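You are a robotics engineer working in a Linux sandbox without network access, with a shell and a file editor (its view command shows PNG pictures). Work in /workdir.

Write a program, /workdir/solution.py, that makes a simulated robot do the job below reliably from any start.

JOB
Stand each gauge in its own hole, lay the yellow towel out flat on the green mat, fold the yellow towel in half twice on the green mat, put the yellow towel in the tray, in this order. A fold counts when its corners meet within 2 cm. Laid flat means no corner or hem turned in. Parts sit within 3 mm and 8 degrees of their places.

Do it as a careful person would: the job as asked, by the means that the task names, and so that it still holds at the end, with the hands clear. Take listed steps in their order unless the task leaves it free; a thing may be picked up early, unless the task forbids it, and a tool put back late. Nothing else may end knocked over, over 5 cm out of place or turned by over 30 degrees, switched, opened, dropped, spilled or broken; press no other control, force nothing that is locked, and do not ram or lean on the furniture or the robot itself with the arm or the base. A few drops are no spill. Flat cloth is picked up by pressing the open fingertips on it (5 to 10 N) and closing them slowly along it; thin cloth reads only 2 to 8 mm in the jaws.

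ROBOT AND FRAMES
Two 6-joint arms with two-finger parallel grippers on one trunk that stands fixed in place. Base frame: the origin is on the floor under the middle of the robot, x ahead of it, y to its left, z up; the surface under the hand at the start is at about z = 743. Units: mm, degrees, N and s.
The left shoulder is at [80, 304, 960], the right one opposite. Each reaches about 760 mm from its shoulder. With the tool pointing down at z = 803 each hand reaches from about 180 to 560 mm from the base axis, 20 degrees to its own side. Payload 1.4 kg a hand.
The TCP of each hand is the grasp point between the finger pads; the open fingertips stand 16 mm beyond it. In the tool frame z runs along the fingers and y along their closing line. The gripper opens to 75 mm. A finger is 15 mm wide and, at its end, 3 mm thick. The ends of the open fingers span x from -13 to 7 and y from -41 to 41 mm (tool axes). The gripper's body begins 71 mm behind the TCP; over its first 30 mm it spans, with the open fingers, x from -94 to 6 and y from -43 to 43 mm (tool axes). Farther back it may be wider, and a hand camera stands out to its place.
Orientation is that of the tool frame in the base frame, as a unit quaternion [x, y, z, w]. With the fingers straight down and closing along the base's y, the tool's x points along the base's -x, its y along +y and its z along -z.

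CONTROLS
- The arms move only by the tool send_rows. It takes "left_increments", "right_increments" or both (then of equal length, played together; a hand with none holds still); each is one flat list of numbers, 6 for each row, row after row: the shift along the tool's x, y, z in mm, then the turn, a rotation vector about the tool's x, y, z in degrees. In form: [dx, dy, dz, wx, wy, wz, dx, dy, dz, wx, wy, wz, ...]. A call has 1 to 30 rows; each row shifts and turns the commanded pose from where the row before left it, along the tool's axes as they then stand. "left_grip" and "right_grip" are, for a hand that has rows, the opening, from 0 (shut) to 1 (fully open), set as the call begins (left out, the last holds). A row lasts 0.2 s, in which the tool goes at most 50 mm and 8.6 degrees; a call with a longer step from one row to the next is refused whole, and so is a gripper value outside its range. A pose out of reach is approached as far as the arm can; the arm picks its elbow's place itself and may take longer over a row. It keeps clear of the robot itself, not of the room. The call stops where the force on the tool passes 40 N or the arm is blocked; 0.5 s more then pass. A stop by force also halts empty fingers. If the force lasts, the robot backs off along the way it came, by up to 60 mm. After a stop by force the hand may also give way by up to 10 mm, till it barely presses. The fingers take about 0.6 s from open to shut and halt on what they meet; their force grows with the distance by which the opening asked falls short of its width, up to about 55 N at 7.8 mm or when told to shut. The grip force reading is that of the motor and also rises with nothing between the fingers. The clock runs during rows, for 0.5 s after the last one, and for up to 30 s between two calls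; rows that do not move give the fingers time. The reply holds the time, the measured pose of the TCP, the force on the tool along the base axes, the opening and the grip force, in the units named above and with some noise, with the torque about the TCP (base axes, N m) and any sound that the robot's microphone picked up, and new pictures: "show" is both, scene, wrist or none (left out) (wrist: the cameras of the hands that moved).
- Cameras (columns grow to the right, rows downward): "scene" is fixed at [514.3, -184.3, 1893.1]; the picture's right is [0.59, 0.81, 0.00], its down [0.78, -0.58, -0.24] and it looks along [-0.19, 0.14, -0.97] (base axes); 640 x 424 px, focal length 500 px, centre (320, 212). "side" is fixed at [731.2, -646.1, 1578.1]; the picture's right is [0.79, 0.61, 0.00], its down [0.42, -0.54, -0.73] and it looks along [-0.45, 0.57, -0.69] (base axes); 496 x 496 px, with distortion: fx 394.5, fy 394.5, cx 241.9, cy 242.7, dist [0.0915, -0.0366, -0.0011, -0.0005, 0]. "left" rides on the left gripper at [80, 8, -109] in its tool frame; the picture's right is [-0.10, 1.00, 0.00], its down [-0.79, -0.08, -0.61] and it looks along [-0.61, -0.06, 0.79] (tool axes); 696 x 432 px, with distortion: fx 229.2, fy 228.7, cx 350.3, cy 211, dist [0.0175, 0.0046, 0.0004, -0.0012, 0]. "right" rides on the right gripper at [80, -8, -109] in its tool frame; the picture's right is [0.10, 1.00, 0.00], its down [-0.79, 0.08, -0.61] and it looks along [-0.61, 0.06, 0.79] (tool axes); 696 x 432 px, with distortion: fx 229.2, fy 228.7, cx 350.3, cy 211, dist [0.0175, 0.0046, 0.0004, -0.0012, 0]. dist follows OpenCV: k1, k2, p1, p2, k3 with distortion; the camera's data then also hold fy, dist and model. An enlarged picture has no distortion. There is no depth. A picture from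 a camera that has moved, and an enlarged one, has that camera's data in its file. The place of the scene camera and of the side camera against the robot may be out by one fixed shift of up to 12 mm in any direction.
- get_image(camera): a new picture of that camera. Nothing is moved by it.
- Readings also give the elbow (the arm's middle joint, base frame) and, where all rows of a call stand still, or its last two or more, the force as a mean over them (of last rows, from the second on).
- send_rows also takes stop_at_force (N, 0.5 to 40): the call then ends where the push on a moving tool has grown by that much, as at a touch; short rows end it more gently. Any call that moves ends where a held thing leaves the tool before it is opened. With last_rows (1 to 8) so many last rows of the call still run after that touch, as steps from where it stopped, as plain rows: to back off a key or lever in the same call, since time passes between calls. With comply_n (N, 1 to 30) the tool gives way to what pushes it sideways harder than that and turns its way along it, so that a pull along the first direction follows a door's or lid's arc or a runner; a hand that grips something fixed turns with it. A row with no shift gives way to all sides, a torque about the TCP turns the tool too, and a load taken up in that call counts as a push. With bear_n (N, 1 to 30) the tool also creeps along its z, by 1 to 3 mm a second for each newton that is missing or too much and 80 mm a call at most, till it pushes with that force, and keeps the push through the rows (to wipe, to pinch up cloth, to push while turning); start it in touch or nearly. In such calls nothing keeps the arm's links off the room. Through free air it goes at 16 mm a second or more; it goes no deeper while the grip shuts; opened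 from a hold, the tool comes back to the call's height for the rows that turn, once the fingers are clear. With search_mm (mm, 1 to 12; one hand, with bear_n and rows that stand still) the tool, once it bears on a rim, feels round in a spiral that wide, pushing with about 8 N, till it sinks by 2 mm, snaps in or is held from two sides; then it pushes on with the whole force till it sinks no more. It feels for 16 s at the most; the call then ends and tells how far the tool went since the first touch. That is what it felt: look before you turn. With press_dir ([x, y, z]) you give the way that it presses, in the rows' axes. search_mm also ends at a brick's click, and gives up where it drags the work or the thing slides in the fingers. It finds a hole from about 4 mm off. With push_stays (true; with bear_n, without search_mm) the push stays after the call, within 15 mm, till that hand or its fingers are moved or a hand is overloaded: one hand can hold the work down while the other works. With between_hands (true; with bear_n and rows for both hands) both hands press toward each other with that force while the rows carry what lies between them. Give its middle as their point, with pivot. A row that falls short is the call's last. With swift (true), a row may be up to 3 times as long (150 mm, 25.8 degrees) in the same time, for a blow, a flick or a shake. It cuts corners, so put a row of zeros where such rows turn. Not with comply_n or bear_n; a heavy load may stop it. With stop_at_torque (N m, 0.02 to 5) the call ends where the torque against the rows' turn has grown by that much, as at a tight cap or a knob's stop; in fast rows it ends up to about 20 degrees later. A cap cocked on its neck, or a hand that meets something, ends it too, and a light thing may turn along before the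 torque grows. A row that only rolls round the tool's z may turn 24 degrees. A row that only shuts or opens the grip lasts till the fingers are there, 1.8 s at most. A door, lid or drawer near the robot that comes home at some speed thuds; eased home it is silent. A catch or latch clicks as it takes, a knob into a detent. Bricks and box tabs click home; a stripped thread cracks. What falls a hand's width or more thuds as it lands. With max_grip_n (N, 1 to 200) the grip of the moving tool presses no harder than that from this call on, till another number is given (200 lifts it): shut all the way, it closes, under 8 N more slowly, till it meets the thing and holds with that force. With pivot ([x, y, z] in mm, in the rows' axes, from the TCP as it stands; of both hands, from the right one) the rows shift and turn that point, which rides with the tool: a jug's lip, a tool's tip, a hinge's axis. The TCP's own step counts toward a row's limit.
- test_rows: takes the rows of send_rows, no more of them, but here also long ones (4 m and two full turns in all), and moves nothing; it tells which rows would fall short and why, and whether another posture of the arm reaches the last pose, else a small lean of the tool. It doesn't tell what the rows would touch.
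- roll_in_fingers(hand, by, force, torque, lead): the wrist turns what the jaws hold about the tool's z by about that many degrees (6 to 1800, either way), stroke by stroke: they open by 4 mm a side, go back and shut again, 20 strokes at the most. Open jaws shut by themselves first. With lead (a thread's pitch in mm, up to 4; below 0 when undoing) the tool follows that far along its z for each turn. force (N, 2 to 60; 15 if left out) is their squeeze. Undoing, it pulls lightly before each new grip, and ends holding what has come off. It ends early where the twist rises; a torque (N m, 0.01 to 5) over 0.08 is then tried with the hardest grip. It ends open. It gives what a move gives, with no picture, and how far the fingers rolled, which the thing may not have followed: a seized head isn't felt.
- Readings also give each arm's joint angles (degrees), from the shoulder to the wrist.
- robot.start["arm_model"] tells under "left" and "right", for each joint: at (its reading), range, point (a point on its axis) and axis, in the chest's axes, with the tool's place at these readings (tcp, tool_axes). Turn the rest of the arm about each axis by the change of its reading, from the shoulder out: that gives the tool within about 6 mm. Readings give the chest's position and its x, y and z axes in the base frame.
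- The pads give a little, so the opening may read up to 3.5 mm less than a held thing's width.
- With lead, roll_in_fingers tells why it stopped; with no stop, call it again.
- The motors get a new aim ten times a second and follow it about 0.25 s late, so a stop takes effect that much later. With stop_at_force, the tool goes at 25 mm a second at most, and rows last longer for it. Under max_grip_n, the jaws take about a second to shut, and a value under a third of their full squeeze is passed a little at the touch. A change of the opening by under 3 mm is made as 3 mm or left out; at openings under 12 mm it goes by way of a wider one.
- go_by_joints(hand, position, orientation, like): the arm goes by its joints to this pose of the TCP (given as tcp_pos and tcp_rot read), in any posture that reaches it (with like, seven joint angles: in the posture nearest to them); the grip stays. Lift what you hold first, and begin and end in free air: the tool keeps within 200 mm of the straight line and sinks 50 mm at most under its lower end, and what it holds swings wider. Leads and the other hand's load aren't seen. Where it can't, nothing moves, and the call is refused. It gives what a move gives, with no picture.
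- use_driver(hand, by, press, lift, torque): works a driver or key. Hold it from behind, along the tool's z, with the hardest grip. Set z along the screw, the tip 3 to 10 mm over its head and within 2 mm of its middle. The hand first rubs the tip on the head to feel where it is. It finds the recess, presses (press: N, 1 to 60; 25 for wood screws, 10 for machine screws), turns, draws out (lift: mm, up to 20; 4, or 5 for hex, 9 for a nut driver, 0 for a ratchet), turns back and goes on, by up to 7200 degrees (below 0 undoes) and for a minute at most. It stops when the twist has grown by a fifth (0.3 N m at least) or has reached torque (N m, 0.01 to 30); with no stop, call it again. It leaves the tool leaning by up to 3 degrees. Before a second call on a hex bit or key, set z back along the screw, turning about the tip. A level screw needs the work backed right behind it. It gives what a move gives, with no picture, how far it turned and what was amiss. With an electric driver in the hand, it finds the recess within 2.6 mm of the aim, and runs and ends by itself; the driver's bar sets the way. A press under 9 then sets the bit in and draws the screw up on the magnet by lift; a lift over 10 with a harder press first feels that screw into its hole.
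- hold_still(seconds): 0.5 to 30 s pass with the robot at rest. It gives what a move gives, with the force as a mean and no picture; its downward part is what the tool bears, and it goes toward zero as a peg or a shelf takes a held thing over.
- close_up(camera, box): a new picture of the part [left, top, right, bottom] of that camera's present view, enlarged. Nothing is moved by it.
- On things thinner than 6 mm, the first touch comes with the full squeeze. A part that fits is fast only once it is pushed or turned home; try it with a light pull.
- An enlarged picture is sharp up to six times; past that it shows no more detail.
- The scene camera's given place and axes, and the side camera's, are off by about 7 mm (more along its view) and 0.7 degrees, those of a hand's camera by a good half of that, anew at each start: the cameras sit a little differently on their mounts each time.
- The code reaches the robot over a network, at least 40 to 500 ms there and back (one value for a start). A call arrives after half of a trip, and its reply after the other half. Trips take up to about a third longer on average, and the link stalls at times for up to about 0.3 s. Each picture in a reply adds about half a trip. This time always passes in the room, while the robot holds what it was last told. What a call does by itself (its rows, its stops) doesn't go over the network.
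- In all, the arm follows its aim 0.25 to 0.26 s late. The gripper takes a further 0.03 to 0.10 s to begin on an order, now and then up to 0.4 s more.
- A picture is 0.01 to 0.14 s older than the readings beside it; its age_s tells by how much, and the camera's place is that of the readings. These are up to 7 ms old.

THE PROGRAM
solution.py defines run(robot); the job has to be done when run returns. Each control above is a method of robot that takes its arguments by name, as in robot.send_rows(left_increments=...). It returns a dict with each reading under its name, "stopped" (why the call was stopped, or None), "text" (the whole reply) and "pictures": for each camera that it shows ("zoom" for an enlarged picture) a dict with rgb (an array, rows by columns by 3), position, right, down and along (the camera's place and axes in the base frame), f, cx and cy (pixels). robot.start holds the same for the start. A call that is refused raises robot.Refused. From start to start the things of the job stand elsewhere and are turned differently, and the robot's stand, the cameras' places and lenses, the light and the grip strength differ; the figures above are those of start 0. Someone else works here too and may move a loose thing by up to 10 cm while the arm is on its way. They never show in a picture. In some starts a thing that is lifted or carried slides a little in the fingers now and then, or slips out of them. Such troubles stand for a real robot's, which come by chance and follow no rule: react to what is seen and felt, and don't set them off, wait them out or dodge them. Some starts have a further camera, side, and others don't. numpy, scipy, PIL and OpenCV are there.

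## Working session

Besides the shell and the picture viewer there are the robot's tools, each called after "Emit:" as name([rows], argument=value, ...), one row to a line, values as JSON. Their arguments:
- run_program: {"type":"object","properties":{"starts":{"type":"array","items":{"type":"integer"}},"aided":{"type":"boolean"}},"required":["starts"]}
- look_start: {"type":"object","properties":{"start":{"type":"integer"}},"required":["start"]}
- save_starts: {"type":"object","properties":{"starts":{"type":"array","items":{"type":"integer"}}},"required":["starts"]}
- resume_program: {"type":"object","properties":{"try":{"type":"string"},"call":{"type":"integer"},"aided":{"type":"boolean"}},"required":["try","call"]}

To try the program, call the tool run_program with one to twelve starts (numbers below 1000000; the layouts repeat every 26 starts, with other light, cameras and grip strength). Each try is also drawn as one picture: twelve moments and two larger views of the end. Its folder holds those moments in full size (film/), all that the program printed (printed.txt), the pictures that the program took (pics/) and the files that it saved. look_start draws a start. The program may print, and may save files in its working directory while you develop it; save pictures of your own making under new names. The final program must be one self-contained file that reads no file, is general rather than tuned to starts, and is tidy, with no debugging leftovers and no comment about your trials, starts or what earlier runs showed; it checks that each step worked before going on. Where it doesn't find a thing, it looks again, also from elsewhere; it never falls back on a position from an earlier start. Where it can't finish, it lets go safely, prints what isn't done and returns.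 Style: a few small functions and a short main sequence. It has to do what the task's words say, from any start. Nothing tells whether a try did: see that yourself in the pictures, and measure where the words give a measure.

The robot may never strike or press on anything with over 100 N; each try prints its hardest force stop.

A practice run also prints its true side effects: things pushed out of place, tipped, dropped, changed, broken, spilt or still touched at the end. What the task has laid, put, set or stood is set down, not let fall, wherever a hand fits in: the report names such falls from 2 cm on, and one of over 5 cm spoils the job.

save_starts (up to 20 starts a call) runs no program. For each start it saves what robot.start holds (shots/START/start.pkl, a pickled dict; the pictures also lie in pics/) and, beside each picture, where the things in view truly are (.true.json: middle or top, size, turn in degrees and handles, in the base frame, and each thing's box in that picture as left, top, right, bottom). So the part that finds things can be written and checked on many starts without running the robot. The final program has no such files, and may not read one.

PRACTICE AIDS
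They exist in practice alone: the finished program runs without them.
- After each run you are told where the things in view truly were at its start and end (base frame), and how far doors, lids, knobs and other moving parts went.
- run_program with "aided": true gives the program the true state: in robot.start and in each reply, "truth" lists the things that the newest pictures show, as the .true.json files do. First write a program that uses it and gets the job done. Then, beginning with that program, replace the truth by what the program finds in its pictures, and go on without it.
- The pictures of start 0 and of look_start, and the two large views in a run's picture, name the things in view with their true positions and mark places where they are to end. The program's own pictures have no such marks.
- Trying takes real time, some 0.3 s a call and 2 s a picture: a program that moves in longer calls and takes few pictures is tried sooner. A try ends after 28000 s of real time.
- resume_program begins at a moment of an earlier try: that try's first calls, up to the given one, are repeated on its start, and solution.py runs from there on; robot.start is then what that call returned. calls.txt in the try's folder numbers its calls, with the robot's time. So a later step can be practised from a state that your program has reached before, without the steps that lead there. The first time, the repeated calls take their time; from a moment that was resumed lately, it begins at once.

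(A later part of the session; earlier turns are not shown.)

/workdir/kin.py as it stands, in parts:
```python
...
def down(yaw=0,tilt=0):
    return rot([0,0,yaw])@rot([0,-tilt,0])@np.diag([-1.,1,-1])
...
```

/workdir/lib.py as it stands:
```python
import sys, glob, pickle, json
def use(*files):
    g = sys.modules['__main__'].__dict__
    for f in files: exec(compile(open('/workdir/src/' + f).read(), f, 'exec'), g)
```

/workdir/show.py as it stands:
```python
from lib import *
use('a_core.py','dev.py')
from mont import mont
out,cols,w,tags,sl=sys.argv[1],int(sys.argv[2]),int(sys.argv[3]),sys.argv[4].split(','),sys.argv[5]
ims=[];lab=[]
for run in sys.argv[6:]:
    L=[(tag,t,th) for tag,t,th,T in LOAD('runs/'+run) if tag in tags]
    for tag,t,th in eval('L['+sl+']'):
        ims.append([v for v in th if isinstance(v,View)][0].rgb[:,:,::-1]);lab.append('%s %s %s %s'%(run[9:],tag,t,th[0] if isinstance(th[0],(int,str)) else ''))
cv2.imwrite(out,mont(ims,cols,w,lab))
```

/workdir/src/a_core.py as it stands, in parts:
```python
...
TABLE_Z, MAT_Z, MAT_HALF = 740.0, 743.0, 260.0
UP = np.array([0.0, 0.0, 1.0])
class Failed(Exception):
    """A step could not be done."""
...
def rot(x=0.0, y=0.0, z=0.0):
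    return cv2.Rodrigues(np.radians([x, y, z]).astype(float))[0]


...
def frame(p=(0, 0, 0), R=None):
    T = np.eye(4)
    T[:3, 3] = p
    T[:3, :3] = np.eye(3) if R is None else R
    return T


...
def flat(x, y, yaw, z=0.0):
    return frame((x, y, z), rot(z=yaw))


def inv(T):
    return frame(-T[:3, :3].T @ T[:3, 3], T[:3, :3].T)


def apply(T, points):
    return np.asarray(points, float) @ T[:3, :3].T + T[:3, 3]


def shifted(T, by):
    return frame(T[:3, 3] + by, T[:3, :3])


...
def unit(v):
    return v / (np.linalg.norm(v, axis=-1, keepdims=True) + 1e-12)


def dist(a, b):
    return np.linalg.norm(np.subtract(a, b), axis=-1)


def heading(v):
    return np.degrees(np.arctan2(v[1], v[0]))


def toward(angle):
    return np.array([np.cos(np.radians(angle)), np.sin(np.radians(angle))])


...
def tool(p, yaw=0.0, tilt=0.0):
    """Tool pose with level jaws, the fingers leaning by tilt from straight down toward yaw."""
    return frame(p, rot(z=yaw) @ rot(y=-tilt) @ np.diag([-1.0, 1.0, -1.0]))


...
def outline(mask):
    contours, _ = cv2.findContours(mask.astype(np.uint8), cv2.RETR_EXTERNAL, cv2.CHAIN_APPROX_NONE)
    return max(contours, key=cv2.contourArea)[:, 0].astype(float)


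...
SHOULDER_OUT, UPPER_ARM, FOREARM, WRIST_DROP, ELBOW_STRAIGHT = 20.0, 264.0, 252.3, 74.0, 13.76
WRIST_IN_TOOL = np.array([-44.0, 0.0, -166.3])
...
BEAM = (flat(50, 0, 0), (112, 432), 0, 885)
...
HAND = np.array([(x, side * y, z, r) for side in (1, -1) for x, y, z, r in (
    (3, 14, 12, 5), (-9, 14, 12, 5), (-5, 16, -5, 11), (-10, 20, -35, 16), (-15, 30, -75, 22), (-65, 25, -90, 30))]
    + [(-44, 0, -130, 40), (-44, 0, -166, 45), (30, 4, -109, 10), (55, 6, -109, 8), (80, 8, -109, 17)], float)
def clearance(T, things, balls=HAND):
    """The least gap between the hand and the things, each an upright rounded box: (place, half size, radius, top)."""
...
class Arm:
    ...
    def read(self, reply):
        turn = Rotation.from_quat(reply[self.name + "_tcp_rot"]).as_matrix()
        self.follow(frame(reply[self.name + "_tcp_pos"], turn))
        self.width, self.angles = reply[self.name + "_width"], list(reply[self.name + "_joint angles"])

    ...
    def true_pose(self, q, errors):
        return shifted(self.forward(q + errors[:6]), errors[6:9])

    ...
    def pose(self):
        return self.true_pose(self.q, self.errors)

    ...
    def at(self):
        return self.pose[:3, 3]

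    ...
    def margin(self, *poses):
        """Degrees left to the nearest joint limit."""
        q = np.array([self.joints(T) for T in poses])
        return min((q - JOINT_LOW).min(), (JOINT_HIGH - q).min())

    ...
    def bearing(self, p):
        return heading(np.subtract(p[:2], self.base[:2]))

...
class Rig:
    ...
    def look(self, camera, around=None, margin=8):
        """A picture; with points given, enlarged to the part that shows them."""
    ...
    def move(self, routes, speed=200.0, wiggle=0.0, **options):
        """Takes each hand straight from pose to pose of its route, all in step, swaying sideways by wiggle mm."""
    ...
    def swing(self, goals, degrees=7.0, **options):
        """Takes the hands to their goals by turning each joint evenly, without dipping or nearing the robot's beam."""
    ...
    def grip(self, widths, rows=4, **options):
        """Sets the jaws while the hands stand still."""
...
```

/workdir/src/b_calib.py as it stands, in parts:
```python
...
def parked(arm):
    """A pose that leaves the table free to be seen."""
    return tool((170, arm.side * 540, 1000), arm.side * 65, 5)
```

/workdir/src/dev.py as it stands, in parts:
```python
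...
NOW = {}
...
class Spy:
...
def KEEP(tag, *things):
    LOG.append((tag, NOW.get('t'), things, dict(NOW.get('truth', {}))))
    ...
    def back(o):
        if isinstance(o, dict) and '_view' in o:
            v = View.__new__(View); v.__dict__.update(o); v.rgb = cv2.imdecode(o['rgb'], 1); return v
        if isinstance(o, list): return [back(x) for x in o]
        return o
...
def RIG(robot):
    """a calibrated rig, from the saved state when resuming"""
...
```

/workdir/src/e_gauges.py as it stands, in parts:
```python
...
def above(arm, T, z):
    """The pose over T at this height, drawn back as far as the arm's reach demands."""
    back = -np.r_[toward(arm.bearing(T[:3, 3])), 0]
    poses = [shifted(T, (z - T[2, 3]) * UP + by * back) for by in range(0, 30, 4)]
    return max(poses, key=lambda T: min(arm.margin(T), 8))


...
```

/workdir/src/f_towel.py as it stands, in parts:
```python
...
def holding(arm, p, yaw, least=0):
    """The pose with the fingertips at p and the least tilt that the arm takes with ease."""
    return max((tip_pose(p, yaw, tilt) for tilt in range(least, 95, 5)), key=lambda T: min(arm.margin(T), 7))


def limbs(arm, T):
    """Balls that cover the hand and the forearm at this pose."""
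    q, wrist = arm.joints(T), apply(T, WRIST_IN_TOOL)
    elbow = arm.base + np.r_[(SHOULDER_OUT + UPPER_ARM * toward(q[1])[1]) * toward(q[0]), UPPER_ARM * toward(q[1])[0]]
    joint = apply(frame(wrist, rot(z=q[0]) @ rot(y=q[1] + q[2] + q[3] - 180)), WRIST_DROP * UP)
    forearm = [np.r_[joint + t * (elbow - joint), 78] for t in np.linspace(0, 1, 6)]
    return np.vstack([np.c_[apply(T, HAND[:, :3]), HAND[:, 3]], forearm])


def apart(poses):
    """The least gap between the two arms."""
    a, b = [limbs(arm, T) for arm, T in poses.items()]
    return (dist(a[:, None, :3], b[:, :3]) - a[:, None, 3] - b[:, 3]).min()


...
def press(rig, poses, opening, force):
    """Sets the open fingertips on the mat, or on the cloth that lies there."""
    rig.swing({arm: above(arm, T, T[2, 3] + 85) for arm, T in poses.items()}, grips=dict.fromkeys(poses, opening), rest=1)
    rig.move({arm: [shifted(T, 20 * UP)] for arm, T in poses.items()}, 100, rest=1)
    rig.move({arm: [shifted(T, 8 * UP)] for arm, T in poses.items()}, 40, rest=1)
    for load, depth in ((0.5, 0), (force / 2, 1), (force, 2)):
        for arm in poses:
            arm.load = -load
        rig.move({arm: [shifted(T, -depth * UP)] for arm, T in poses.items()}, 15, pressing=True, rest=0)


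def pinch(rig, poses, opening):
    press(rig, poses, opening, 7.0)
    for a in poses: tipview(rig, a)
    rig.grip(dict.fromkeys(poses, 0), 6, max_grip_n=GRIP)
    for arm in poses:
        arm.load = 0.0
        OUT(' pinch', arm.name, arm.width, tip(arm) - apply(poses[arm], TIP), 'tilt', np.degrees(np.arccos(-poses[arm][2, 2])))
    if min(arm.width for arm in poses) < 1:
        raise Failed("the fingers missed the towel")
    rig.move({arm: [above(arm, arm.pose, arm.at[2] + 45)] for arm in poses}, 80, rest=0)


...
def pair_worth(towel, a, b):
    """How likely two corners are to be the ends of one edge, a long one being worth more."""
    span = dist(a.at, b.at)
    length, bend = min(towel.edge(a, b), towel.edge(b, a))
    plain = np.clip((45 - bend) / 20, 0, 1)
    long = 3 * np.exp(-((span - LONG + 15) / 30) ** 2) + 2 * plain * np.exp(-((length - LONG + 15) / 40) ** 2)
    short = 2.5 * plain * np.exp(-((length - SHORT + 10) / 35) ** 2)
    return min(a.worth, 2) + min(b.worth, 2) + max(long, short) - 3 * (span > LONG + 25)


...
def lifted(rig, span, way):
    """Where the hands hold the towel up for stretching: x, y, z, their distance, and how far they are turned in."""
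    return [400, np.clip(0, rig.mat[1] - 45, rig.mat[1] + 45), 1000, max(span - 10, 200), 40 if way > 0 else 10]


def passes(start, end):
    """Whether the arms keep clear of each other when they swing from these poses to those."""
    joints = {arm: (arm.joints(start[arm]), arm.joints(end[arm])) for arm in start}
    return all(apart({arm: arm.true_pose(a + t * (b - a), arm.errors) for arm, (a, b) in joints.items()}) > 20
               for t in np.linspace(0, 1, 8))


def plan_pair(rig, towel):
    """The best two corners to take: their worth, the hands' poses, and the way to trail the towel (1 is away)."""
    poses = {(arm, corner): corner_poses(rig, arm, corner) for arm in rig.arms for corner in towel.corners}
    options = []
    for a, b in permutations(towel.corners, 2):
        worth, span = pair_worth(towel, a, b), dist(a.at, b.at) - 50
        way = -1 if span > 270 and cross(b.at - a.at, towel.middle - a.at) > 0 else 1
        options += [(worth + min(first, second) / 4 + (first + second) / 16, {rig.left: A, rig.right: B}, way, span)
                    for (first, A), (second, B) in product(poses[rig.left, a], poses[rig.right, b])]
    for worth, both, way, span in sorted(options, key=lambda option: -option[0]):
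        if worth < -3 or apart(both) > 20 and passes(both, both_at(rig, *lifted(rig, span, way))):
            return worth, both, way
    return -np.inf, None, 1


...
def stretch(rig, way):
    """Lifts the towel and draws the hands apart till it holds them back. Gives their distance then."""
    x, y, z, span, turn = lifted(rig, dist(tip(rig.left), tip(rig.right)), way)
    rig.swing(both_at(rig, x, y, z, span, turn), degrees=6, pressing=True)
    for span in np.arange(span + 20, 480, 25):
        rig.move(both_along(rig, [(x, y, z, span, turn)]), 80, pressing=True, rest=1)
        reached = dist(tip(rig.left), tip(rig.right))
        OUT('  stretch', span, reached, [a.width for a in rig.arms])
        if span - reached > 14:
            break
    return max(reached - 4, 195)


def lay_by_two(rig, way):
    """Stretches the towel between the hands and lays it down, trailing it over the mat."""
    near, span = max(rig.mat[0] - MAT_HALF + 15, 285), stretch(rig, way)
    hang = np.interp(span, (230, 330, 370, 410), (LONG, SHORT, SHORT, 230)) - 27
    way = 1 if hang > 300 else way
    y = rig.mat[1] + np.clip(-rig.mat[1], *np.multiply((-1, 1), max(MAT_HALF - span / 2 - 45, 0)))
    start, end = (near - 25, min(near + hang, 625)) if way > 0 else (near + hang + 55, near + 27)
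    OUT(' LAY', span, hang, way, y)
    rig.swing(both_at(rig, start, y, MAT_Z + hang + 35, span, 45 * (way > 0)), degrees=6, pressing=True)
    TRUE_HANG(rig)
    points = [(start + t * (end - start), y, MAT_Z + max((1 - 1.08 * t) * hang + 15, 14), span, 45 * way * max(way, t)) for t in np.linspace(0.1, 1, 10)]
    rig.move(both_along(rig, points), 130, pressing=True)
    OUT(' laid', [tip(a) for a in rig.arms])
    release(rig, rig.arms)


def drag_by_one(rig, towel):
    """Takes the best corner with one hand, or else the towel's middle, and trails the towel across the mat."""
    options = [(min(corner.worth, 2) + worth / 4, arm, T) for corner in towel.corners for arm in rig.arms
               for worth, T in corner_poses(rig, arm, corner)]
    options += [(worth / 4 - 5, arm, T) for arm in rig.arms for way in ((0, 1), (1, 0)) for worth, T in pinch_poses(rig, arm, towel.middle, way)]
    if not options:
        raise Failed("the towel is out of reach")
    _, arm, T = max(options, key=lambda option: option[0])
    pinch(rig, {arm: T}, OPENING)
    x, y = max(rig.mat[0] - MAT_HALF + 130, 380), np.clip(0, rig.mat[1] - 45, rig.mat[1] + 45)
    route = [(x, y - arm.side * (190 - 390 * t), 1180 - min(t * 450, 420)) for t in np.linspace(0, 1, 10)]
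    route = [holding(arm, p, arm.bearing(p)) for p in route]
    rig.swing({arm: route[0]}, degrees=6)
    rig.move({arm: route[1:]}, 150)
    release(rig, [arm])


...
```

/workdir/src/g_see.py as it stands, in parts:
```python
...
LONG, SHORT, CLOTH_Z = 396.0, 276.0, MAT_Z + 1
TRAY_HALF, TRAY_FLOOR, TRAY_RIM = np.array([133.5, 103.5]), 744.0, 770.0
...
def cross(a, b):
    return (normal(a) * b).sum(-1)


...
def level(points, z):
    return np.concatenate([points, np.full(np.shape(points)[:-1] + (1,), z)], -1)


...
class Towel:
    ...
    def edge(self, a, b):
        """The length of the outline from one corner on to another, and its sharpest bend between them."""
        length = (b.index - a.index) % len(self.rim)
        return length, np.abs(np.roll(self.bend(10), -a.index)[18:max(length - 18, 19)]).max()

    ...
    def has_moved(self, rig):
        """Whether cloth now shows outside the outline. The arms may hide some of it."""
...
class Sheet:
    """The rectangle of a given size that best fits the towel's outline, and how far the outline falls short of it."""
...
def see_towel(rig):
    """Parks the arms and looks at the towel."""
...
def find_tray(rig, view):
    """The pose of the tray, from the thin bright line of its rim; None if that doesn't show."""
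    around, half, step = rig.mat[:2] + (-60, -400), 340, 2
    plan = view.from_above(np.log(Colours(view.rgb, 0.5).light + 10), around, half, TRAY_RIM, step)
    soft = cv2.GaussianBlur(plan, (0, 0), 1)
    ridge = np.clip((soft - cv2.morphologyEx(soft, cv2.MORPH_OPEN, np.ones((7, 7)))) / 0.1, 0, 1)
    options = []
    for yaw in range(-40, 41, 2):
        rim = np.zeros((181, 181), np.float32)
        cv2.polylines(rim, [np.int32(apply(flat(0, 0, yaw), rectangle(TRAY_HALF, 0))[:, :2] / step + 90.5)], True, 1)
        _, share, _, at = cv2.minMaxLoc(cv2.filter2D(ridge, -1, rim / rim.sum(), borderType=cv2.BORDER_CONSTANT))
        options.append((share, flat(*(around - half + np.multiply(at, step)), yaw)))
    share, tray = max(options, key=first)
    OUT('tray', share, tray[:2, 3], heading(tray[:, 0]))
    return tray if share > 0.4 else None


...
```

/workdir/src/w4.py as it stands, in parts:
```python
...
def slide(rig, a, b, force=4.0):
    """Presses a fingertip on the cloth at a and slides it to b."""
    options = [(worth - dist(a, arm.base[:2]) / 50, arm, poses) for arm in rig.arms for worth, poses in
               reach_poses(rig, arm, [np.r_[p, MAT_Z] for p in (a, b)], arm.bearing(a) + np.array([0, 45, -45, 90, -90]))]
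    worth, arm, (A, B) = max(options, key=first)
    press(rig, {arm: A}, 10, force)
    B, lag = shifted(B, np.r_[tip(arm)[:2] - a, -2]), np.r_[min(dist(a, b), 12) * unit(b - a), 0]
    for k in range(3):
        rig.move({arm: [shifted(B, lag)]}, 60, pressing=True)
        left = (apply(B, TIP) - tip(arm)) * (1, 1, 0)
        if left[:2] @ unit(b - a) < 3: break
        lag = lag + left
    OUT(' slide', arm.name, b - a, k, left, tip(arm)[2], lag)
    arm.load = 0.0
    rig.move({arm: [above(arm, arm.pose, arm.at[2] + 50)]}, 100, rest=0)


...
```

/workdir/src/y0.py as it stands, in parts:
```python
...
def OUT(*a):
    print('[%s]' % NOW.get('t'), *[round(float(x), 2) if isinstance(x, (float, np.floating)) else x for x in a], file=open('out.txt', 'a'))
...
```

```bash
cd /workdir; cat > src/h_hold.py <<'E'


# ---------------------------------------------------------------- handling cloth

TIP = np.array([3.0, 0.0, 16.0])
OPENING, BEYOND_HEM, SQUEEZE = 44.0, 6.0, 20.0  # of a pinch: the jaws' opening, the outer finger's place, the force
TAKEN = OPENING - BEYOND_HEM


def tip(arm):
    return apply(arm.pose, TIP)


def tip_pose(p, yaw, tilt, roll=0.0):
    return tool(p, yaw, tilt) @ frame(R=rot(x=roll)) @ frame(-TIP)


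def holding(arm, p, yaw, least=0):
    """The pose with the fingertips at p and the least tilt that the arm takes with ease."""
    return max((tip_pose(p, yaw, tilt) for tilt in range(least, 95, 5)), key=lambda T: min(arm.margin(T), 7))


def limbs(arm, T):
    """Balls that cover the hand and the forearm at this pose."""
    q, wrist = arm.joints(T), apply(T, WRIST_IN_TOOL)
    elbow = arm.base + np.r_[(SHOULDER_OUT + UPPER_ARM * toward(q[1])[1]) * toward(q[0]), UPPER_ARM * toward(q[1])[0]]
    joint = apply(frame(wrist, rot(z=q[0]) @ rot(y=q[1] + q[2] + q[3] - 180)), WRIST_DROP * UP)
    forearm = [np.r_[joint + t * (elbow - joint), 78] for t in np.linspace(0, 1, 6)]
    return np.vstack([np.c_[apply(T, HAND[:, :3]), HAND[:, 3]], forearm])


def apart(poses):
    """The least gap between the two arms."""
    a, b = [limbs(arm, T) for arm, T in poses.items()]
    return (dist(a[:, None, :3], b[:, :3]) - a[:, None, 3] - b[:, 3]).min()


def reach_pose(rig, arm, p, yaw, roll=0.0, then=()):
    """The pose, with its worth, in which the fingertips best get to p on the mat and on to the given shifts from it."""
    def option(tilt):
        T = tip_pose(level(p, MAT_Z), yaw, tilt, roll)
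        poses = [T, shifted(T, 40 * UP)] + [shifted(T, by) for by in then]
        worth = min(arm.margin(*poses) - 2, 6)
        return (worth if worth < -6 else min(worth, *(clearance(U, rig.things) - 8 for U in poses))) - tilt / 10, T

    return max(map(option, range(0, 60, 5)), key=first)


def pinch_poses(rig, arm, hem, inward, then=(), stiff=12):
    """Poses for a pinch at the hem, the outer finger a little lower and beyond it; each with its worth."""
    p, options = hem + (OPENING / 2 - BEYOND_HEM) * inward, []
    for way, turn in product((1, -1), (0, 15, -15, 30, -30)):
        worth, T = reach_pose(rig, arm, p, heading(inward) + 90 * way + turn, 3.0 * way, then)
        options.append((worth - abs(turn) / stiff, T, way))
    return [option for option in options if option[0] > -6]


def press(rig, towel, poses, opening, force):
    """Sets the open fingertips on the mat, or on the cloth that lies there."""
    rig.swing({arm: above(arm, T, T[2, 3] + 85) for arm, T in poses.items()}, grips=dict.fromkeys(poses, opening), rest=1)
    rig.move({arm: [shifted(T, 20 * UP)] for arm, T in poses.items()}, 100, rest=1)
    if towel is not None and towel.has_moved(rig):
        raise Moved("the towel is no longer where it was seen")
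    rig.move({arm: [shifted(T, 8 * UP)] for arm, T in poses.items()}, 40, rest=1)
    for load, depth in ((0.5, 0), (force / 2, 1), (force, 2)):
        for arm in poses:
            arm.load = -load
        rig.move({arm: [shifted(T, -depth * UP)] for arm, T in poses.items()}, 15, pressing=True, rest=0)


def has_cloth(arm):
    return 0.5 < arm.width < 22


def pinch(rig, towel, poses):
    press(rig, towel, poses, OPENING, 7.0)
    before = {arm: tip(arm) for arm in poses}
    rig.grip(dict.fromkeys(poses, 0), 6, max_grip_n=SQUEEZE)
    for arm in poses:
        arm.load = 0.0
        OUT(' pinch', arm.name, arm.width, before[arm] - apply(poses[arm], TIP), tip(arm) - apply(poses[arm], TIP), 'tilt', int(np.degrees(np.arccos(-poses[arm][2, 2]))))
    if not all(map(has_cloth, poses)):
        raise Failed("the fingers missed the towel")


def lift(rig, arms, by, speed=120):
    for arm in arms:
        arm.load = 0.0
    rig.move({arm: [above(arm, arm.pose, arm.at[2] + by)] for arm in arms}, speed, rest=0)


def release(rig, arms):
    rig.grip(dict.fromkeys(arms, 40), 2)
    lift(rig, arms, 70)


def put_down(rig):
    """After any trouble: lowers onto the mat whatever cloth is still held, and takes the hands off it."""
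    for arm in rig.arms:
        arm.load = 0.0
    holders = [arm for arm in rig.arms if has_cloth(arm) and tip(arm)[2] > MAT_Z + 50]
    if len(holders) == 1:
        rig.swing({arm: parked(arm) for arm in rig.arms if arm not in holders})
        trail_by_one(rig, holders[0])
    elif holders:
        lay_by_two(rig, 1)
    elif any(tip(arm)[2] < MAT_Z + 70 for arm in rig.arms):
        release(rig, [arm for arm in rig.arms if tip(arm)[2] < MAT_Z + 70])


def slide(rig, towel, a, b):
    """Presses a fingertip on the cloth at a and slides it to b."""
    options = [(worth - dist(a, arm.base[:2]) / 50, arm, T) for arm in rig.arms for turn in (0, 45, -45, 90, -90)
               for worth, T in [reach_pose(rig, arm, a, arm.bearing(a) + turn, then=[level(b - a, 0)])]]
    _, arm, T = max(options, key=first)
    rig.swing({other: parked(other) for other in rig.arms if other is not arm}, rest=0)
    press(rig, towel, {arm: T}, 10, 4.0)
    goal, lag = shifted(T, level(tip(arm)[:2] + b - 2 * a, -2)), level(min(dist(a, b), 12) * unit(b - a), 0)
    for _ in range(3):
        rig.move({arm: [shifted(goal, lag)]}, 60, pressing=True)
        left = (apply(goal, TIP) - tip(arm))[:2]
        if left @ unit(b - a) < 3:
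            break
        lag = lag + level(left, 0)
    OUT(' slide', arm.name, b - a, left)
    lift(rig, [arm], 50)


# ---------------------------------------------------------------- laying the towel out

def work_place(rig):
    """Where the middle of the near hem is to lie: on the mat, and within easy reach for the folds."""
    aside = 60 if rig.mat[1] > 20 else -60
    return max(rig.mat[0] - MAT_HALF + 12, 285), np.clip(aside, rig.mat[1] - 30, rig.mat[1] + 30)


def pair_worth(towel, a, b):
    """How likely two corners are to be the ends of one edge, a long one being worth more."""
    span = dist(a.at, b.at)
    length, bend = min(towel.edge(a, b), towel.edge(b, a))
    plain = np.clip((45 - bend) / 20, 0, 1)
    long = 3.5 * np.exp(-((span - LONG + 20) / 40) ** 2) + 2 * plain * np.exp(-((length - LONG + 15) / 40) ** 2)
    short = 2.5 * plain * np.exp(-((length - SHORT + 10) / 35) ** 2) * (towel.open < 0.75)
    return np.clip([a.worth, b.worth], -2, 2).sum() + max(long, short) + span / 200 - 5 * (span > LONG + 25)


def both_at(rig, x, y, z, span, turn):
    return {arm: holding(arm, (x, y + arm.side * span / 2, z), -turn * arm.side, 25 * (turn > 0)) for arm in rig.arms}


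def both_along(rig, points):
    poses = [both_at(rig, *point) for point in points]
    return {arm: [pose[arm] for pose in poses] for arm in rig.arms}


def lifted(rig, span, way):
    """Where the hands hold the towel up for stretching: x, y, z, their distance, and how far they are turned in."""
    return 400, work_place(rig)[1] / 2, 1000, max(span - 10, 200), 40 if way > 0 else 10


def passes(start, end):
    """Whether the arms keep clear of each other when they swing from these poses to those."""
    joints = {arm: (arm.joints(start[arm]), arm.joints(end[arm])) for arm in start}
    return all(apart({arm: arm.true_pose(a + t * (b - a), arm.errors) for arm, (a, b) in joints.items()}) > 20
               for t in np.linspace(0, 1, 8))


def plan_pair(rig, towel, poses):
    """The best two corners to take: their worth, the hands' poses, and the way to trail the towel (1 is away)."""
    options = []
    for a, b in permutations(towel.corners, 2):
        worth, span = pair_worth(towel, a, b), dist(a.at, b.at) - 50
        way = -1 if span > 270 and cross(b.at - a.at, towel.middle - a.at) > 0 else 1
        for (ease, A, left_way), (also, B, right_way) in product(poses[rig.left, a], poses[rig.right, b]):
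            ease, also = ease - 2 * (left_way < 0), also - 2 * (right_way > 0)
            options.append((worth + min(ease, also) / 4 + (ease + also) / 16, {rig.left: A, rig.right: B}, way, span))
    for worth, both, way, span in sorted(options, key=first, reverse=True):
        if worth < 0 or apart(both) > 20 and passes(both, both_at(rig, *lifted(rig, span, way))):
            return worth, both, way
    return -np.inf, None, 1


def stretch(rig, way):
    """Lifts the towel and draws the hands apart till it holds them back. Gives their distance then."""
    x, y, z, span, turn = lifted(rig, dist(tip(rig.left), tip(rig.right)), way)
    rig.swing(both_at(rig, x, y, z, span, turn), degrees=6, pressing=True)
    for span in np.arange(span + 20, 480, 25):
        rig.move(both_along(rig, [(x, y, z, span, turn)]), 80, pressing=True, rest=1)
        reached = dist(tip(rig.left), tip(rig.right))
        if span - reached > 14:
            break
    return max(reached - 4, 195)


def lay_by_two(rig, way):
    """Stretches the towel between the hands and lays it down, trailing it over the mat."""
    (near, y), span = work_place(rig), stretch(rig, way)
    hang = np.interp(span, (230, 310, 370, 410), (LONG, SHORT, SHORT, 230)) - 27
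    way = 1 if hang > 300 else way
    y = np.clip(0, rig.mat[1] - 90, rig.mat[1] + 90) if hang > 300 else rig.mat[1] if span > 380 else y
    start, end = (near - 25, min(near + hang, 625)) if way > 0 else (near + hang + 55, near + 27)
    OUT(' LAY', span, hang, way, y)
    rig.swing(both_at(rig, start, y, MAT_Z + hang + 35, span, 45 * (way > 0)), degrees=6, pressing=True)
    points = [(start + t * (end - start), y, MAT_Z + max((1 - 1.08 * t) * hang + 15, 14), span, 45 * way * max(way, t))
              for t in np.linspace(0.1, 1, 10)]
    rig.move(both_along(rig, points), 130, pressing=True)
    OUT(' laid', [tip(a) for a in rig.arms], [a.width for a in rig.arms])
    for a in rig.arms: tipview(rig, a, r=60)
    release(rig, rig.arms)


def trail_by_one(rig, arm):
    """Lets the towel hang from one hand and lays it down across the mat."""
    x, y = max(rig.mat[0] - MAT_HALF + 130, 380), np.clip(0, rig.mat[1] - 45, rig.mat[1] + 45)
    route = [(x, y - arm.side * (170 - 370 * t), 1180 - min(t * 450, 420)) for t in np.linspace(0, 1, 10)]
    route = [holding(arm, p, arm.bearing(p)) for p in route]
    rig.swing({arm: route[0]}, degrees=6)
    rig.move({arm: route[1:]}, 150)
    release(rig, [arm])


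def spread_out(rig, towel, tried):
    """Lays the towel down anew: by two corners if such show, else by one, else by any part of its outline."""
    for corner in towel.corners:
        corner.worth -= 2 * sum(dist(corner.at, p) < 20 for p in tried)
    poses = {(arm, corner): pinch_poses(rig, arm, corner.at, corner.inward) for arm in rig.arms for corner in towel.corners}
    worth, both, way = plan_pair(rig, towel, poses)
    OUT('PAIR', worth, both and [TRUE_CORNER(T) for T in both.values()], way, 'corners', [(TRUE_CORNER(frame(level(c.at, 0))), round(c.worth, 1)) for c in towel.corners])
    if worth < PAIR_LEAST:
        options = [(min(corner.worth, 2) + ease / 4, arm, T) for (arm, corner), some in poses.items() for ease, T, _ in some]
        options += [(ease / 4 - 5, arm, T) for arm in rig.arms for p in towel.rim[::120]
                    for ease, T, _ in pinch_poses(rig, arm, p, unit(towel.middle - p))]
        if not options:
            raise Failed("the towel is out of reach")
        both = dict([max(options, key=first)[1:]])
        OUT('ONE', [TRUE_CORNER(T) for T in both.values()])
    spots = [apply(T, TIP)[:2] for T in both.values()]
    try:
        pinch(rig, towel, both)
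        lift(rig, both, 45, 80)
    except Failed:
        tried += [min(towel.corners, key=lambda corner: dist(corner.at, p)).at for p in spots if towel.corners]
        raise
    if len(both) == 2:
        lay_by_two(rig, way)
    else:
        trail_by_one(rig, *both)


def in_place(rig, sheet):
    """Whether the towel lies on the mat, its long hems across, and near enough to be folded."""
    near, y = work_place(rig)
    on_mat = np.abs(sheet.corners - rig.mat[:2]).max() < MAT_HALF + 3
    return on_mat and abs(sheet.yaw) < 15 and -35 < sheet.middle[0] - near - SHORT / 2 < 30 and abs(sheet.middle[1] - y) < 70


def smooth(rig, towel):
    """Unrolls the corners that are tucked under, and draws out those that fall short."""
    for _ in range(2):
        sheet = Sheet(towel, (SHORT, LONG)); SHEET(sheet)
        tucked = np.flatnonzero(sheet.blunt > 9)
        for k in tucked:
            start = sheet.tips[k] - 45 * sheet.outward[k]
            slide(rig, towel, start, start - (15 + 2 * sheet.blunt[k]) * sheet.outward[k])
            towel = None
        if towel is None:
            towel = see_towel(rig)
            sheet = Sheet(towel, (SHORT, LONG)); SHEET(sheet)
        for k in np.flatnonzero(sheet.short > 9):
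            slide(rig, towel, sheet.tips[k] - 22 * sheet.outward[k], sheet.corners[k] - 20 * sheet.outward[k])
            towel = None
        if towel is None:
            towel = see_towel(rig)
        if is_flat(towel):
            break
    return towel


def is_flat(towel):
    sheet = Sheet(towel, (SHORT, LONG))
    return towel.open > 0.96 and sheet.short.max() < 16 and sheet.off.min() > -14


def lay_flat(rig):
    tried = []
    for _ in range(LAYS):
        try:
            towel = see_towel(rig)
            sheet = Sheet(towel, (SHORT, LONG))
            if towel.open > 0.9: SHEET(sheet)
            if towel.open > 0.92 and in_place(rig, sheet) and sheet.blunt.max() < 40:
                towel = smooth(rig, towel)
                if is_flat(towel) and in_place(rig, Sheet(towel, (SHORT, LONG))):
                    SHEET(Sheet(towel, (SHORT, LONG))); OUT('FLAT')
                    return towel
            spread_out(rig, towel, tried)
        except Failed as trouble:
            OUT('TROUBLE', str(trouble)[:80])
            put_down(rig)
    raise Failed("the towel would not lie flat")


# ---------------------------------------------------------------- folding, and the tray

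def fold_path(length):
    """The fingertips' way from a pinch at a hem, as (ahead, up), that lays the hem down this far from where it was."""
    radius = length / 2 - TAKEN
    turns = np.radians(np.linspace(20, 180, 12))
    return [(0, 15)] + [(OPENING / 2 + radius * (1 - np.cos(t)) + 4 * t / np.pi, max(0.8 * radius * np.sin(t), 12)) for t in turns]


def plan_fold(rig, towel, spots, way):
    """For hems behind the given spots to be laid on those ahead: the worth, and each hand's pose and path."""
    options = {}
    for arm, p in spots.items():
        hem = towel.hem(p, -way)
        path = [level(ahead * way, up) for ahead, up in fold_path(dist(hem, towel.hem(p, way)))]
        options[arm] = [(worth, T, path) for worth, T, _ in pinch_poses(rig, arm, hem, way, [path[6], path[-1] + level(30 * way, 0)], 6)]
    plans = [(min(map(first, plan)) + sum(map(first, plan)) / 4, dict(zip(spots, plan))) for plan in product(*options.values())]
    clear = [plan for plan in plans if len(spots) == 1 or apart({arm: T for arm, (_, T, _) in plan[1].items()}) > 20]
    return max(clear, key=first, default=(-np.inf, None)) + (way,)


def fold(rig, towel, plans):
    """Carries a hem over in an arc, lets it go just above the other, and strokes it down. Gives the way it went."""
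    worth, plan, way = max(plans, key=first)
    if plan is None:
        raise Failed("the hem is out of reach")
    OUT('FOLD', worth, way, [(arm.name, int(heading(-T[:, 0])), path[-1]) for arm, (_, T, path) in plan.items()])
    pinch(rig, towel, {arm: T for arm, (_, T, _) in plan.items()})
    TRUTH(rig, 'pinched')
    rig.move({arm: [shifted(T, by) for by in path] for arm, (_, T, path) in plan.items()}, 100)
    TRUTH(rig, 'carried'); OUT(' tips', [tip(a) for a in plan])
    for a in plan: tipview(rig, a, 'fold', r=90)
    rig.grip(dict.fromkeys(plan, 24), 2)
    rig.move({arm: [shifted(T, path[-1] + level(ahead * way, up)) for ahead, up in ((50, 0), (60, 58))]
              for arm, (_, T, path) in plan.items()}, 60, rest=0)
    return way


def fold_twice(rig, towel):
    sheet = Sheet(towel, (SHORT, LONG))
    spots = {arm: sheet.middle + arm.side * (LONG / 2 - 45) * sheet.axes[1] for arm in rig.arms}
    fold(rig, towel, [plan_fold(rig, towel, spots, -sheet.axes[0])])
    towel = see_towel(rig)
    sheet = Sheet(towel, (SHORT / 2, LONG)); SHEET(sheet); OUT('FOLD1', MEET())
    way = fold(rig, towel, [plan_fold(rig, towel, {arm: sheet.middle}, side * sheet.axes[1]) for arm in rig.arms for side in (1, -1)])
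    towel = see_towel(rig)
    SHEET(Sheet(towel, (SHORT / 2, LONG / 2))); OUT('FOLD2', MEET())
    return towel, way


def see_tray(rig):
    for camera in ["right"] + list(rig.fixed):
        view = rig.look(camera); KEEP('tray', view)
        tray = find_tray(rig, view)
        if tray is not None:
            return tray
    raise Failed("the tray was not found")


def put_in_tray(rig, towel, way):
    """Takes the folded towel by its last fold, lets it hang and lays it lengthwise into the tray."""
    arm, sheet, hang = rig.right, Sheet(towel, (SHORT / 2, LONG / 2)), LONG / 2 - TAKEN + 5
    inward = sheet.axes[1] * np.sign(sheet.axes[1] @ way)
    options = pinch_poses(rig, arm, towel.hem(sheet.middle, -inward), inward, stiff=4)
    _, T, side = max(options, key=first)
    pinch(rig, towel, {arm: T})
    rig.move({arm: [shifted(T, level(ahead * inward, up)) for ahead, up in ((0, 15), (40, 90), (110, 160), (hang, hang + 70))]}, 120)
    TRUTH(rig, 'hanging')
    over = level(rig.mat[:2] + (-85, -385), TRAY_RIM + hang + 50)
    rig.swing({arm: holding(arm, over, arm.bearing(over))}, degrees=5)
    tray = see_tray(rig)
    path = [(-116, hang + 70), (-116, hang + 2), (-96, hang - 14), (0, 72), (hang - 100, 14)]
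    plans = []
    for turn, tilt, roll in product((0, 180), range(0, 40, 10), (0, 10, -10, 20, -20)):
        poses = [tray @ flat(0, 0, turn) @ tip_pose((x, 0, TRAY_FLOOR + z), 180 + 90 * side, tilt, roll) for x, z in path]
        plans.append((min(arm.margin(*poses), 8) - tilt / 10 - abs(roll) / 5, poses, turn))
    worth, poses, turn = max(plans, key=first)
    OUT('TRAY', worth, turn, side, arm.width)
    rig.swing({arm: poses[0]}, degrees=4)
    rig.move({arm: poses[1:2]}, 60, rest=3)
    TRUTH(rig, 'over'); side_look(rig, tray[:2, 3], 200)
    rig.move({arm: poses[2:]}, 80)
    TRUTH(rig, 'laid'); side_look(rig, tray[:2, 3], 60)
    release(rig, [arm])
    towel = see_towel(rig)
    SHEET(Sheet(towel, (LONG / 2, SHORT / 2))); OUT('END', MEET(), 'in tray', apply(inv(tray), level(towel.rim, 0)).min(0), apply(inv(tray), level(towel.rim, 0)).max(0))
E
cat > src/y4.py <<'E'


class Moved(Failed):
    pass
def TC():
    t = NOW['truth'].get('yellow towel'); return None if t is None else np.array(t['own_corners'])
def TRUE_TOWEL(towel):
    C = TC()
    if C is None: return OUT('TOWEL', towel.open)
    OUT('TOWEL', towel.open, NOW['truth']['yellow towel']['lies_open'], C.astype(int).tolist(), [int(dist(C[i], C[(i + 1) % 4])) for i in range(4)])
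def TRUE_CORNER(T):
    C = TC()
    if C is None: return ''
    d = dist(C[:, :2], apply(T, TIP)[:2]); return 'c%d:%.0f' % (d.argmin(), d.min())
def TRUTH(rig, tag):
    if TC() is not None: rig.look('scene'); OUT(' ' + tag, TC().astype(int).tolist())
def SHEET(sheet):
    C = TC(); more = ''
    if C is not None:
        near = [C[dist(C[:, :2], c).argmin()] for c in sheet.corners]
        more = 'true in %s z %s' % (np.array([int((c - n[:2]) @ o) for c, n, o in zip(sheet.corners, near, sheet.outward)]), np.array([int(n[2] - 744) for n in near]))
    OUT(' sheet', sheet.middle.astype(int), int(sheet.yaw), 'short', sheet.short.astype(int), 'blunt', sheet.blunt.astype(int), 'off', int(sheet.off.min()), int(sheet.off.max()), more)
def MEET():
    C = TC()
    if C is None: return ''
    return {'%d%d' % (i, j): (int(dist(C[i], C[j])), (C[i] - C[j]).astype(int).tolist()) for i in range(4) for j in range(i) if dist(C[i], C[j]) < 100}
def tipview(rig, arm, tag='tip', r=45):
    KEEP(tag, '%.1f' % arm.width, rig.look(arm.name, apply(arm.pose, np.array([[0, -r, 16], [0, r, 16], [0, 0, -25]]))))
def side_look(rig, p, hang):
    KEEP('hang', rig.look('side' if 'side' in rig.fixed else 'scene', np.array([np.r_[p + d, z] for d in ((-150, -150), (150, 150)) for z in (743, 743 + hang)])))
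E
cat > src/z7.py <<'E'

LAYS, PAIR_LEAST = 8, 1.5
def main(robot):
    rig = RIG(robot); rig.things = [BEAM]
    put_in_tray(rig, see_towel(rig), np.array([0, -1.0]))
E
sed -i 's/if share > 0.4 else None/if share > 0.35 else None/' src/g_see.py
cat > bt.sh <<'E'
#!/bin/bash
./build.sh a_core.py b_calib.py c_plan.py d_see.py e_gauges.py g_see.py h_hold.py dev.py y0.py y4.py $1
E
chmod +x bt.sh; ./bt.sh z7.py
```

```text
(no output)
```

Emit:
resume_program(try="044_start6", call=159, aided=true)

```text
start 6: the program ran to its end; ended at 408 s after 29 calls; force stops 0; side effects: none; picture: runs/045_start6/film.png
truly, at the start (base frame, mm): oak block middle [615.0, 263.0, 755.0], turned -90.0 degrees; sixteen millimetre gauge middle [431.0, 281.0, 771.0], turned 95.0 degrees; twenty millimetre gauge middle [317.0, 196.0, 771.0], turned -107.0 degrees; twenty-four millimetre gauge middle [493.0, 272.0, 771.0], turned -29.0 degrees; twenty-eight millimetre gauge middle [437.0, 342.0, 771.0], turned 105.0 degrees; thirty-two millimetre gauge middle [457.0, 448.0, 771.0], turned -61.0 degrees; thirty-six millimetre gauge middle [323.0, 372.0, 771.0], turned 26.0 degrees; forty millimetre gauge middle [342.0, 262.0, 771.0], turned -32.0 degrees; yellow towel middle [394.0, -228.0, 760.0], its own corners [[396.0, -276.0, 744.0], [481.0, -288.0, 772.0], [519.0, -178.0, 744.0], [282.0, -127.0, 744.0]], 32% lying open; green mat top [505.0, -100.0, 743.0], turned -90.0 degrees; tray top [420.0, -485.0, 744.0], turned -90.0 degrees
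truly, at the end (base frame, mm): oak block middle [615.0, 263.0, 755.0], turned -90.0 degrees; sixteen millimetre gauge middle [431.0, 281.0, 771.0], turned 95.0 degrees; twenty millimetre gauge middle [317.0, 196.0, 771.0], turned -107.0 degrees; twenty-four millimetre gauge middle [493.0, 272.0, 771.0], turned -29.0 degrees; twenty-eight millimetre gauge middle [437.0, 342.0, 771.0], turned 105.0 degrees; thirty-two millimetre gauge middle [457.0, 448.0, 771.0], turned -61.0 degrees; thirty-six millimetre gauge middle [323.0, 372.0, 771.0], turned 26.0 degrees; forty millimetre gauge middle [342.0, 262.0, 771.0], turned -32.0 degrees; yellow towel middle [409.0, -482.0, 751.0], its own corners [[339.0, -393.0, 749.0], [310.0, -437.0, 747.0], [340.0, -412.0, 747.0], [342.0, -411.0, 746.0]], 28% lying open; green mat top [505.0, -100.0, 743.0], turned -90.0 degrees; tray top [420.0, -485.0, 744.0], turned -90.0 degrees; tray middle [420.0, -485.0, 755.0], turned -90.0 degrees
real 113 cpu 2
```

```bash
cd /workdir; cat runs/045_start6/out.txt runs/045_start6/printed.txt; python3 show.py v/a.png 3 420 towel,hang,tray : 045_start6
```

```text
[5 356s] TOWEL 0.27 0.27 [[319, -293, 753], [315, -295, 744], [314, -264, 748], [312, -266, 747]] [10, 31, 3, 28]
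[13 375s]  pinch right 7.2 [-0.8 -1.2 -0.8] [1.9 5.2 1.7] tilt 3
[15 380s]  hanging [[293, -268, 814], [335, -263, 764], [308, -254, 801], [310, -246, 801]]
[17 384s] tray 0.51 [ 417.4 -489.3] 0.0
[17 384s] TRAY 7.16 0 1 2.8
[20 392s]  over [[292, -402, 748], [292, -441, 745], [334, -413, 750], [337, -413, 751]]
[23 398s]  laid [[338, -394, 749], [309, -437, 748], [340, -412, 746], [342, -411, 745]]
[29 406s] TOWEL 0.27 0.28 [[339, -393, 749], [310, -437, 747], [340, -412, 747], [342, -411, 746]] [52, 39, 2, 18]
[29 406s]  sheet [ 411 -488] -4 short [2 5 0 2] blunt [4 1 2 1] off -11 17 true in [ 75 223 120  14] z [3 2 2 3]
[29 406s] END {'10': (52, [-29, -44, -2]), '20': (19, [1, -19, -2]), '21': (39, [30, 25, 0]), '30': (18, [3, -18, -3]), '31': (41, [32, 26, -1]), '32': (2, [2, 1, -1])} in tray [-113.5  -72.5    0. ] [99.  92.9  0. ]
real 113 cpu 2
```

View /workdir/v/a.png

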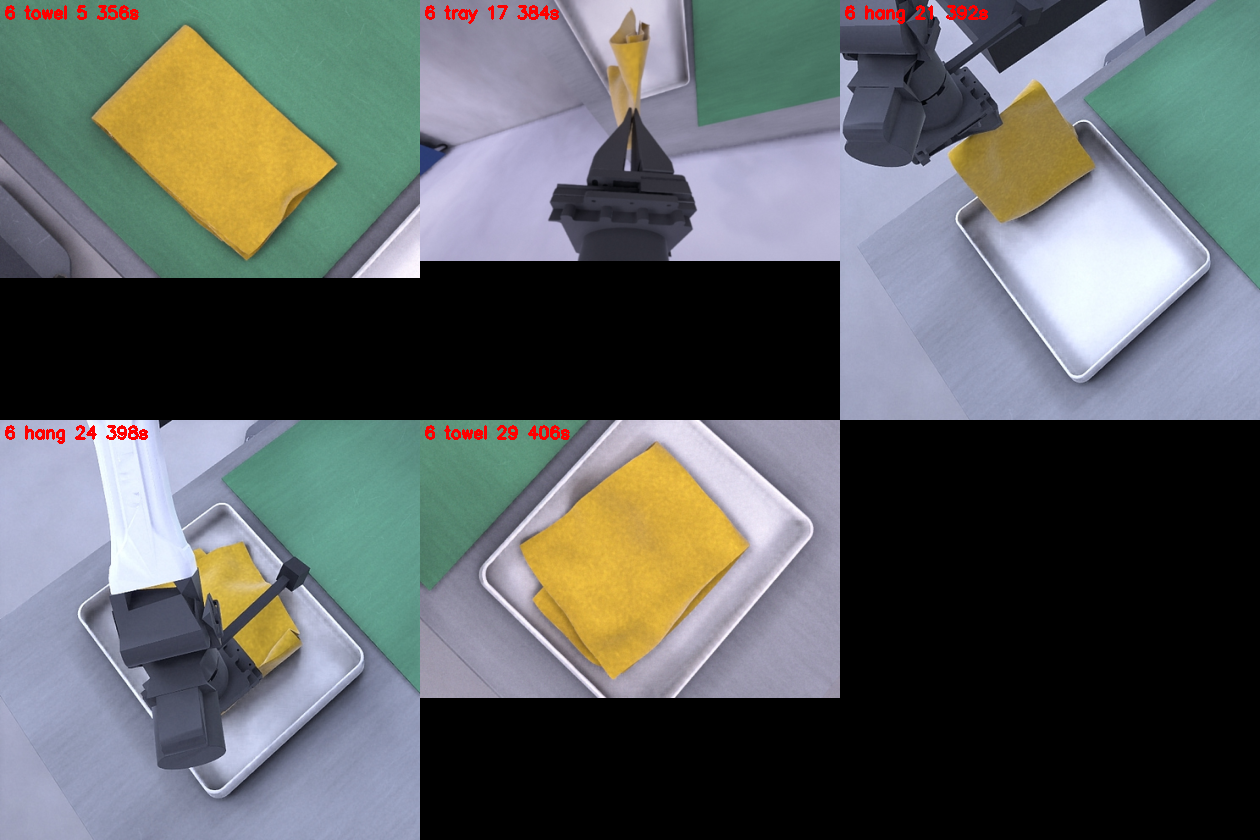

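```bash
cd /workdir; python3 - <<'E'
s=open('src/h_hold.py').read()
s=s.replace("inward = sheet.axes[1] * np.sign(sheet.axes[1] @ way)","inward = -sheet.axes[1] * np.sign(sheet.axes[1] @ way)")
s=s.replace('''    over = level(rig.mat[:2] + (-85, -385), TRAY_RIM + hang + 50)
    rig.swing({arm: holding(arm, over, arm.bearing(over))}, degrees=5)
    tray = see_tray(rig)
''','''    tipview(rig, arm, 'fold', r=90)
    tray = see_tray(rig)
''').replace('for camera in ["right"] + list(rig.fixed):','for camera in list(rig.fixed) + ["right"]:')
open('src/h_hold.py','w').write(s)
E
cat > src/z7.py <<'E'

LAYS, PAIR_LEAST = 8, 1.5
def main(robot):
    rig = RIG(robot); rig.things = [BEAM]
    put_in_tray(rig, *fold_twice(rig, see_towel(rig)))
E
./bt.sh z7.py
```

```text
(no output)
```

Emit:
resume_program(try="041_start6", call=122, aided=true)

```text
start 6: the program ran to its end; ended at 404 s after 67 calls; force stops 0; side effects: none; picture: runs/046_start6/film.png
truly, at the start (base frame, mm): oak block middle [615.0, 263.0, 755.0], turned -90.0 degrees; sixteen millimetre gauge middle [431.0, 281.0, 771.0], turned 95.0 degrees; twenty millimetre gauge middle [317.0, 196.0, 771.0], turned -107.0 degrees; twenty-four millimetre gauge middle [493.0, 272.0, 771.0], turned -29.0 degrees; twenty-eight millimetre gauge middle [437.0, 342.0, 771.0], turned 105.0 degrees; thirty-two millimetre gauge middle [457.0, 448.0, 771.0], turned -61.0 degrees; thirty-six millimetre gauge middle [323.0, 372.0, 771.0], turned 26.0 degrees; forty millimetre gauge middle [342.0, 262.0, 771.0], turned -32.0 degrees; yellow towel middle [394.0, -228.0, 760.0], its own corners [[396.0, -276.0, 744.0], [481.0, -288.0, 772.0], [519.0, -178.0, 744.0], [282.0, -127.0, 744.0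]], 32% lying open; green mat top [505.0, -100.0, 743.0], turned -90.0 degrees; tray top [420.0, -485.0, 744.0], turned -90.0 degrees
truly, at the end (base frame, mm): oak block middle [615.0, 263.0, 755.0], turned -90.0 degrees; sixteen millimetre gauge middle [431.0, 281.0, 771.0], turned 95.0 degrees; twenty millimetre gauge middle [317.0, 196.0, 771.0], turned -107.0 degrees; twenty-four millimetre gauge middle [493.0, 272.0, 771.0], turned -29.0 degrees; twenty-eight millimetre gauge middle [437.0, 342.0, 771.0], turned 105.0 degrees; thirty-two millimetre gauge middle [457.0, 448.0, 771.0], turned -61.0 degrees; thirty-six millimetre gauge middle [323.0, 372.0, 771.0], turned 26.0 degrees; forty millimetre gauge middle [342.0, 262.0, 771.0], turned -32.0 degrees; yellow towel middle [421.0, -499.0, 752.0], its own corners [[500.0, -427.0, 745.0], [494.0, -417.0, 751.0], [468.0, -424.0, 756.0], [388.0, -514.0, 771.0]], 23% lying open; green mat top [505.0, -100.0, 743.0], turned -90.0 degrees; tray top [420.0, -485.0, 744.0], turned -90.0 degrees; tray middle [420.0, -485.0, 755.0], turned -90.0 degrees
real 248 cpu 3
```

```bash
cd /workdir; cat runs/046_start6/out.txt runs/046_start6/printed.txt; python3 show.py v/a.png 4 340 towel,hang,fold : 046_start6
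```

```text
[5 265s] TOWEL 1.01 1.0 [[303, 117, 744], [574, 119, 744], [572, -268, 752], [308, -263, 757]] [271, 387, 264, 380]
[5 265s] FOLD 4.62 [-1.  0.] [('left', -90, array([-228.8,    0.7,   12. ])), ('right', -90, array([-228.2,    0.7,   12. ]))]
[13 286s]  pinch left 2.0 [ 3.5 -0.3  0.1] [-1.4 -0.9  0.7] tilt 35
[13 286s]  pinch right 12.0 [-1.6 -1.2 -1.2] [-2.   1.  -1.6] tilt 3
[14 286s]  pinched [[311, 118, 744], [561, 82, 776], [561, -275, 760], [316, -263, 757]]
[16 294s]  carried [[311, 118, 744], [339, 86, 788], [323, -278, 762], [316, -263, 757]]
[16 294s]  tips [array([336.3,  75. , 756.1]), array([ 334.1, -230.3,  757.1])]
[24 308s] TOWEL 0.51 0.52 [[309, 117, 744], [289, 103, 750], [317, -278, 759], [316, -263, 757]] [25, 382, 15, 380]
[24 308s]  sheet [372 -80] 2 short [ 7  3 -1  1] blunt [11  2  0 11] off -6 9 true in [ 6 94 87  7] z [15 15  0  0]
[24 308s] FOLD1 {'10': (25, [-20, -14, 6]), '32': (15, [-1, 15, -2])}
[24 308s] FOLD 6.88 [-0.  1.] [('right', 2, array([-12.9, 352.5,  12. ]))]
[32 327s]  pinch right 3.0 [ 0.2 -0.6 -1.2] [ 1.   5.1 -0.9] tilt 5
[33 327s]  pinched [[310, 109, 744], [291, 93, 751], [326, -292, 748], [323, -281, 750]]
[36 337s]  carried [[310, 109, 744], [291, 93, 752], [308, 67, 752], [344, 39, 757]]
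[36 337s]  tips [array([369.8,  89.8, 759.3])]
[43 351s] TOWEL 0.24 0.25 [[292, 88, 744], [275, 72, 750], [290, 50, 753], [374, -25, 763]] [24, 26, 113, 140]
[43 351s]  sheet [361   5] 11 short [4 8 3 9] blunt [ 2  1  3 12] off -9 5 true in [100  91  87  10] z [19 19  0  6]
[43 351s] FOLD2 {'10': (24, [-17, -16, 6]), '20': (39, [-2, -38, 9]), '21': (26, [15, -22, 3])}
[51 373s]  pinch right 3.5 [ 0.7 -0.3  0.1] [-2.2 -6.8  1. ] tilt 3
[53 378s]  hanging [[353, -58, 975], [330, -82, 969], [348, -107, 984], [393, -110, 917]]
[55 378s] tray 0.6 [ 419.4 -489.3] 0.0
[55 378s] TRAY 7.08 0 1 3.5
[58 388s]  over [[317, -445, 918], [310, -422, 904], [270, -434, 922], [247, -524, 830]]
[61 394s]  laid [[493, -439, 770], [473, -419, 762], [455, -430, 767], [387, -514, 771]]
[67 403s] TOWEL 0.22 0.23 [[500, -427, 745], [494, -417, 751], [468, -424, 756], [388, -514, 771]] [13, 27, 121, 144]
[67 403s]  sheet [ 417 -505] 12 short [14  2  5 13] blunt [2 0 1 5] off -20 4 true in [96 91  2 98] z [27  1  7 27]
[67 403s] END {'10': (13, [-6, 10, 6]), '20': (33, [-32, 3, 11]), '21': (27, [-26, -7, 5])} in tray [ -98.4 -102.9    0. ] [109.3  68.2   0. ]
real 248 cpu 3
```

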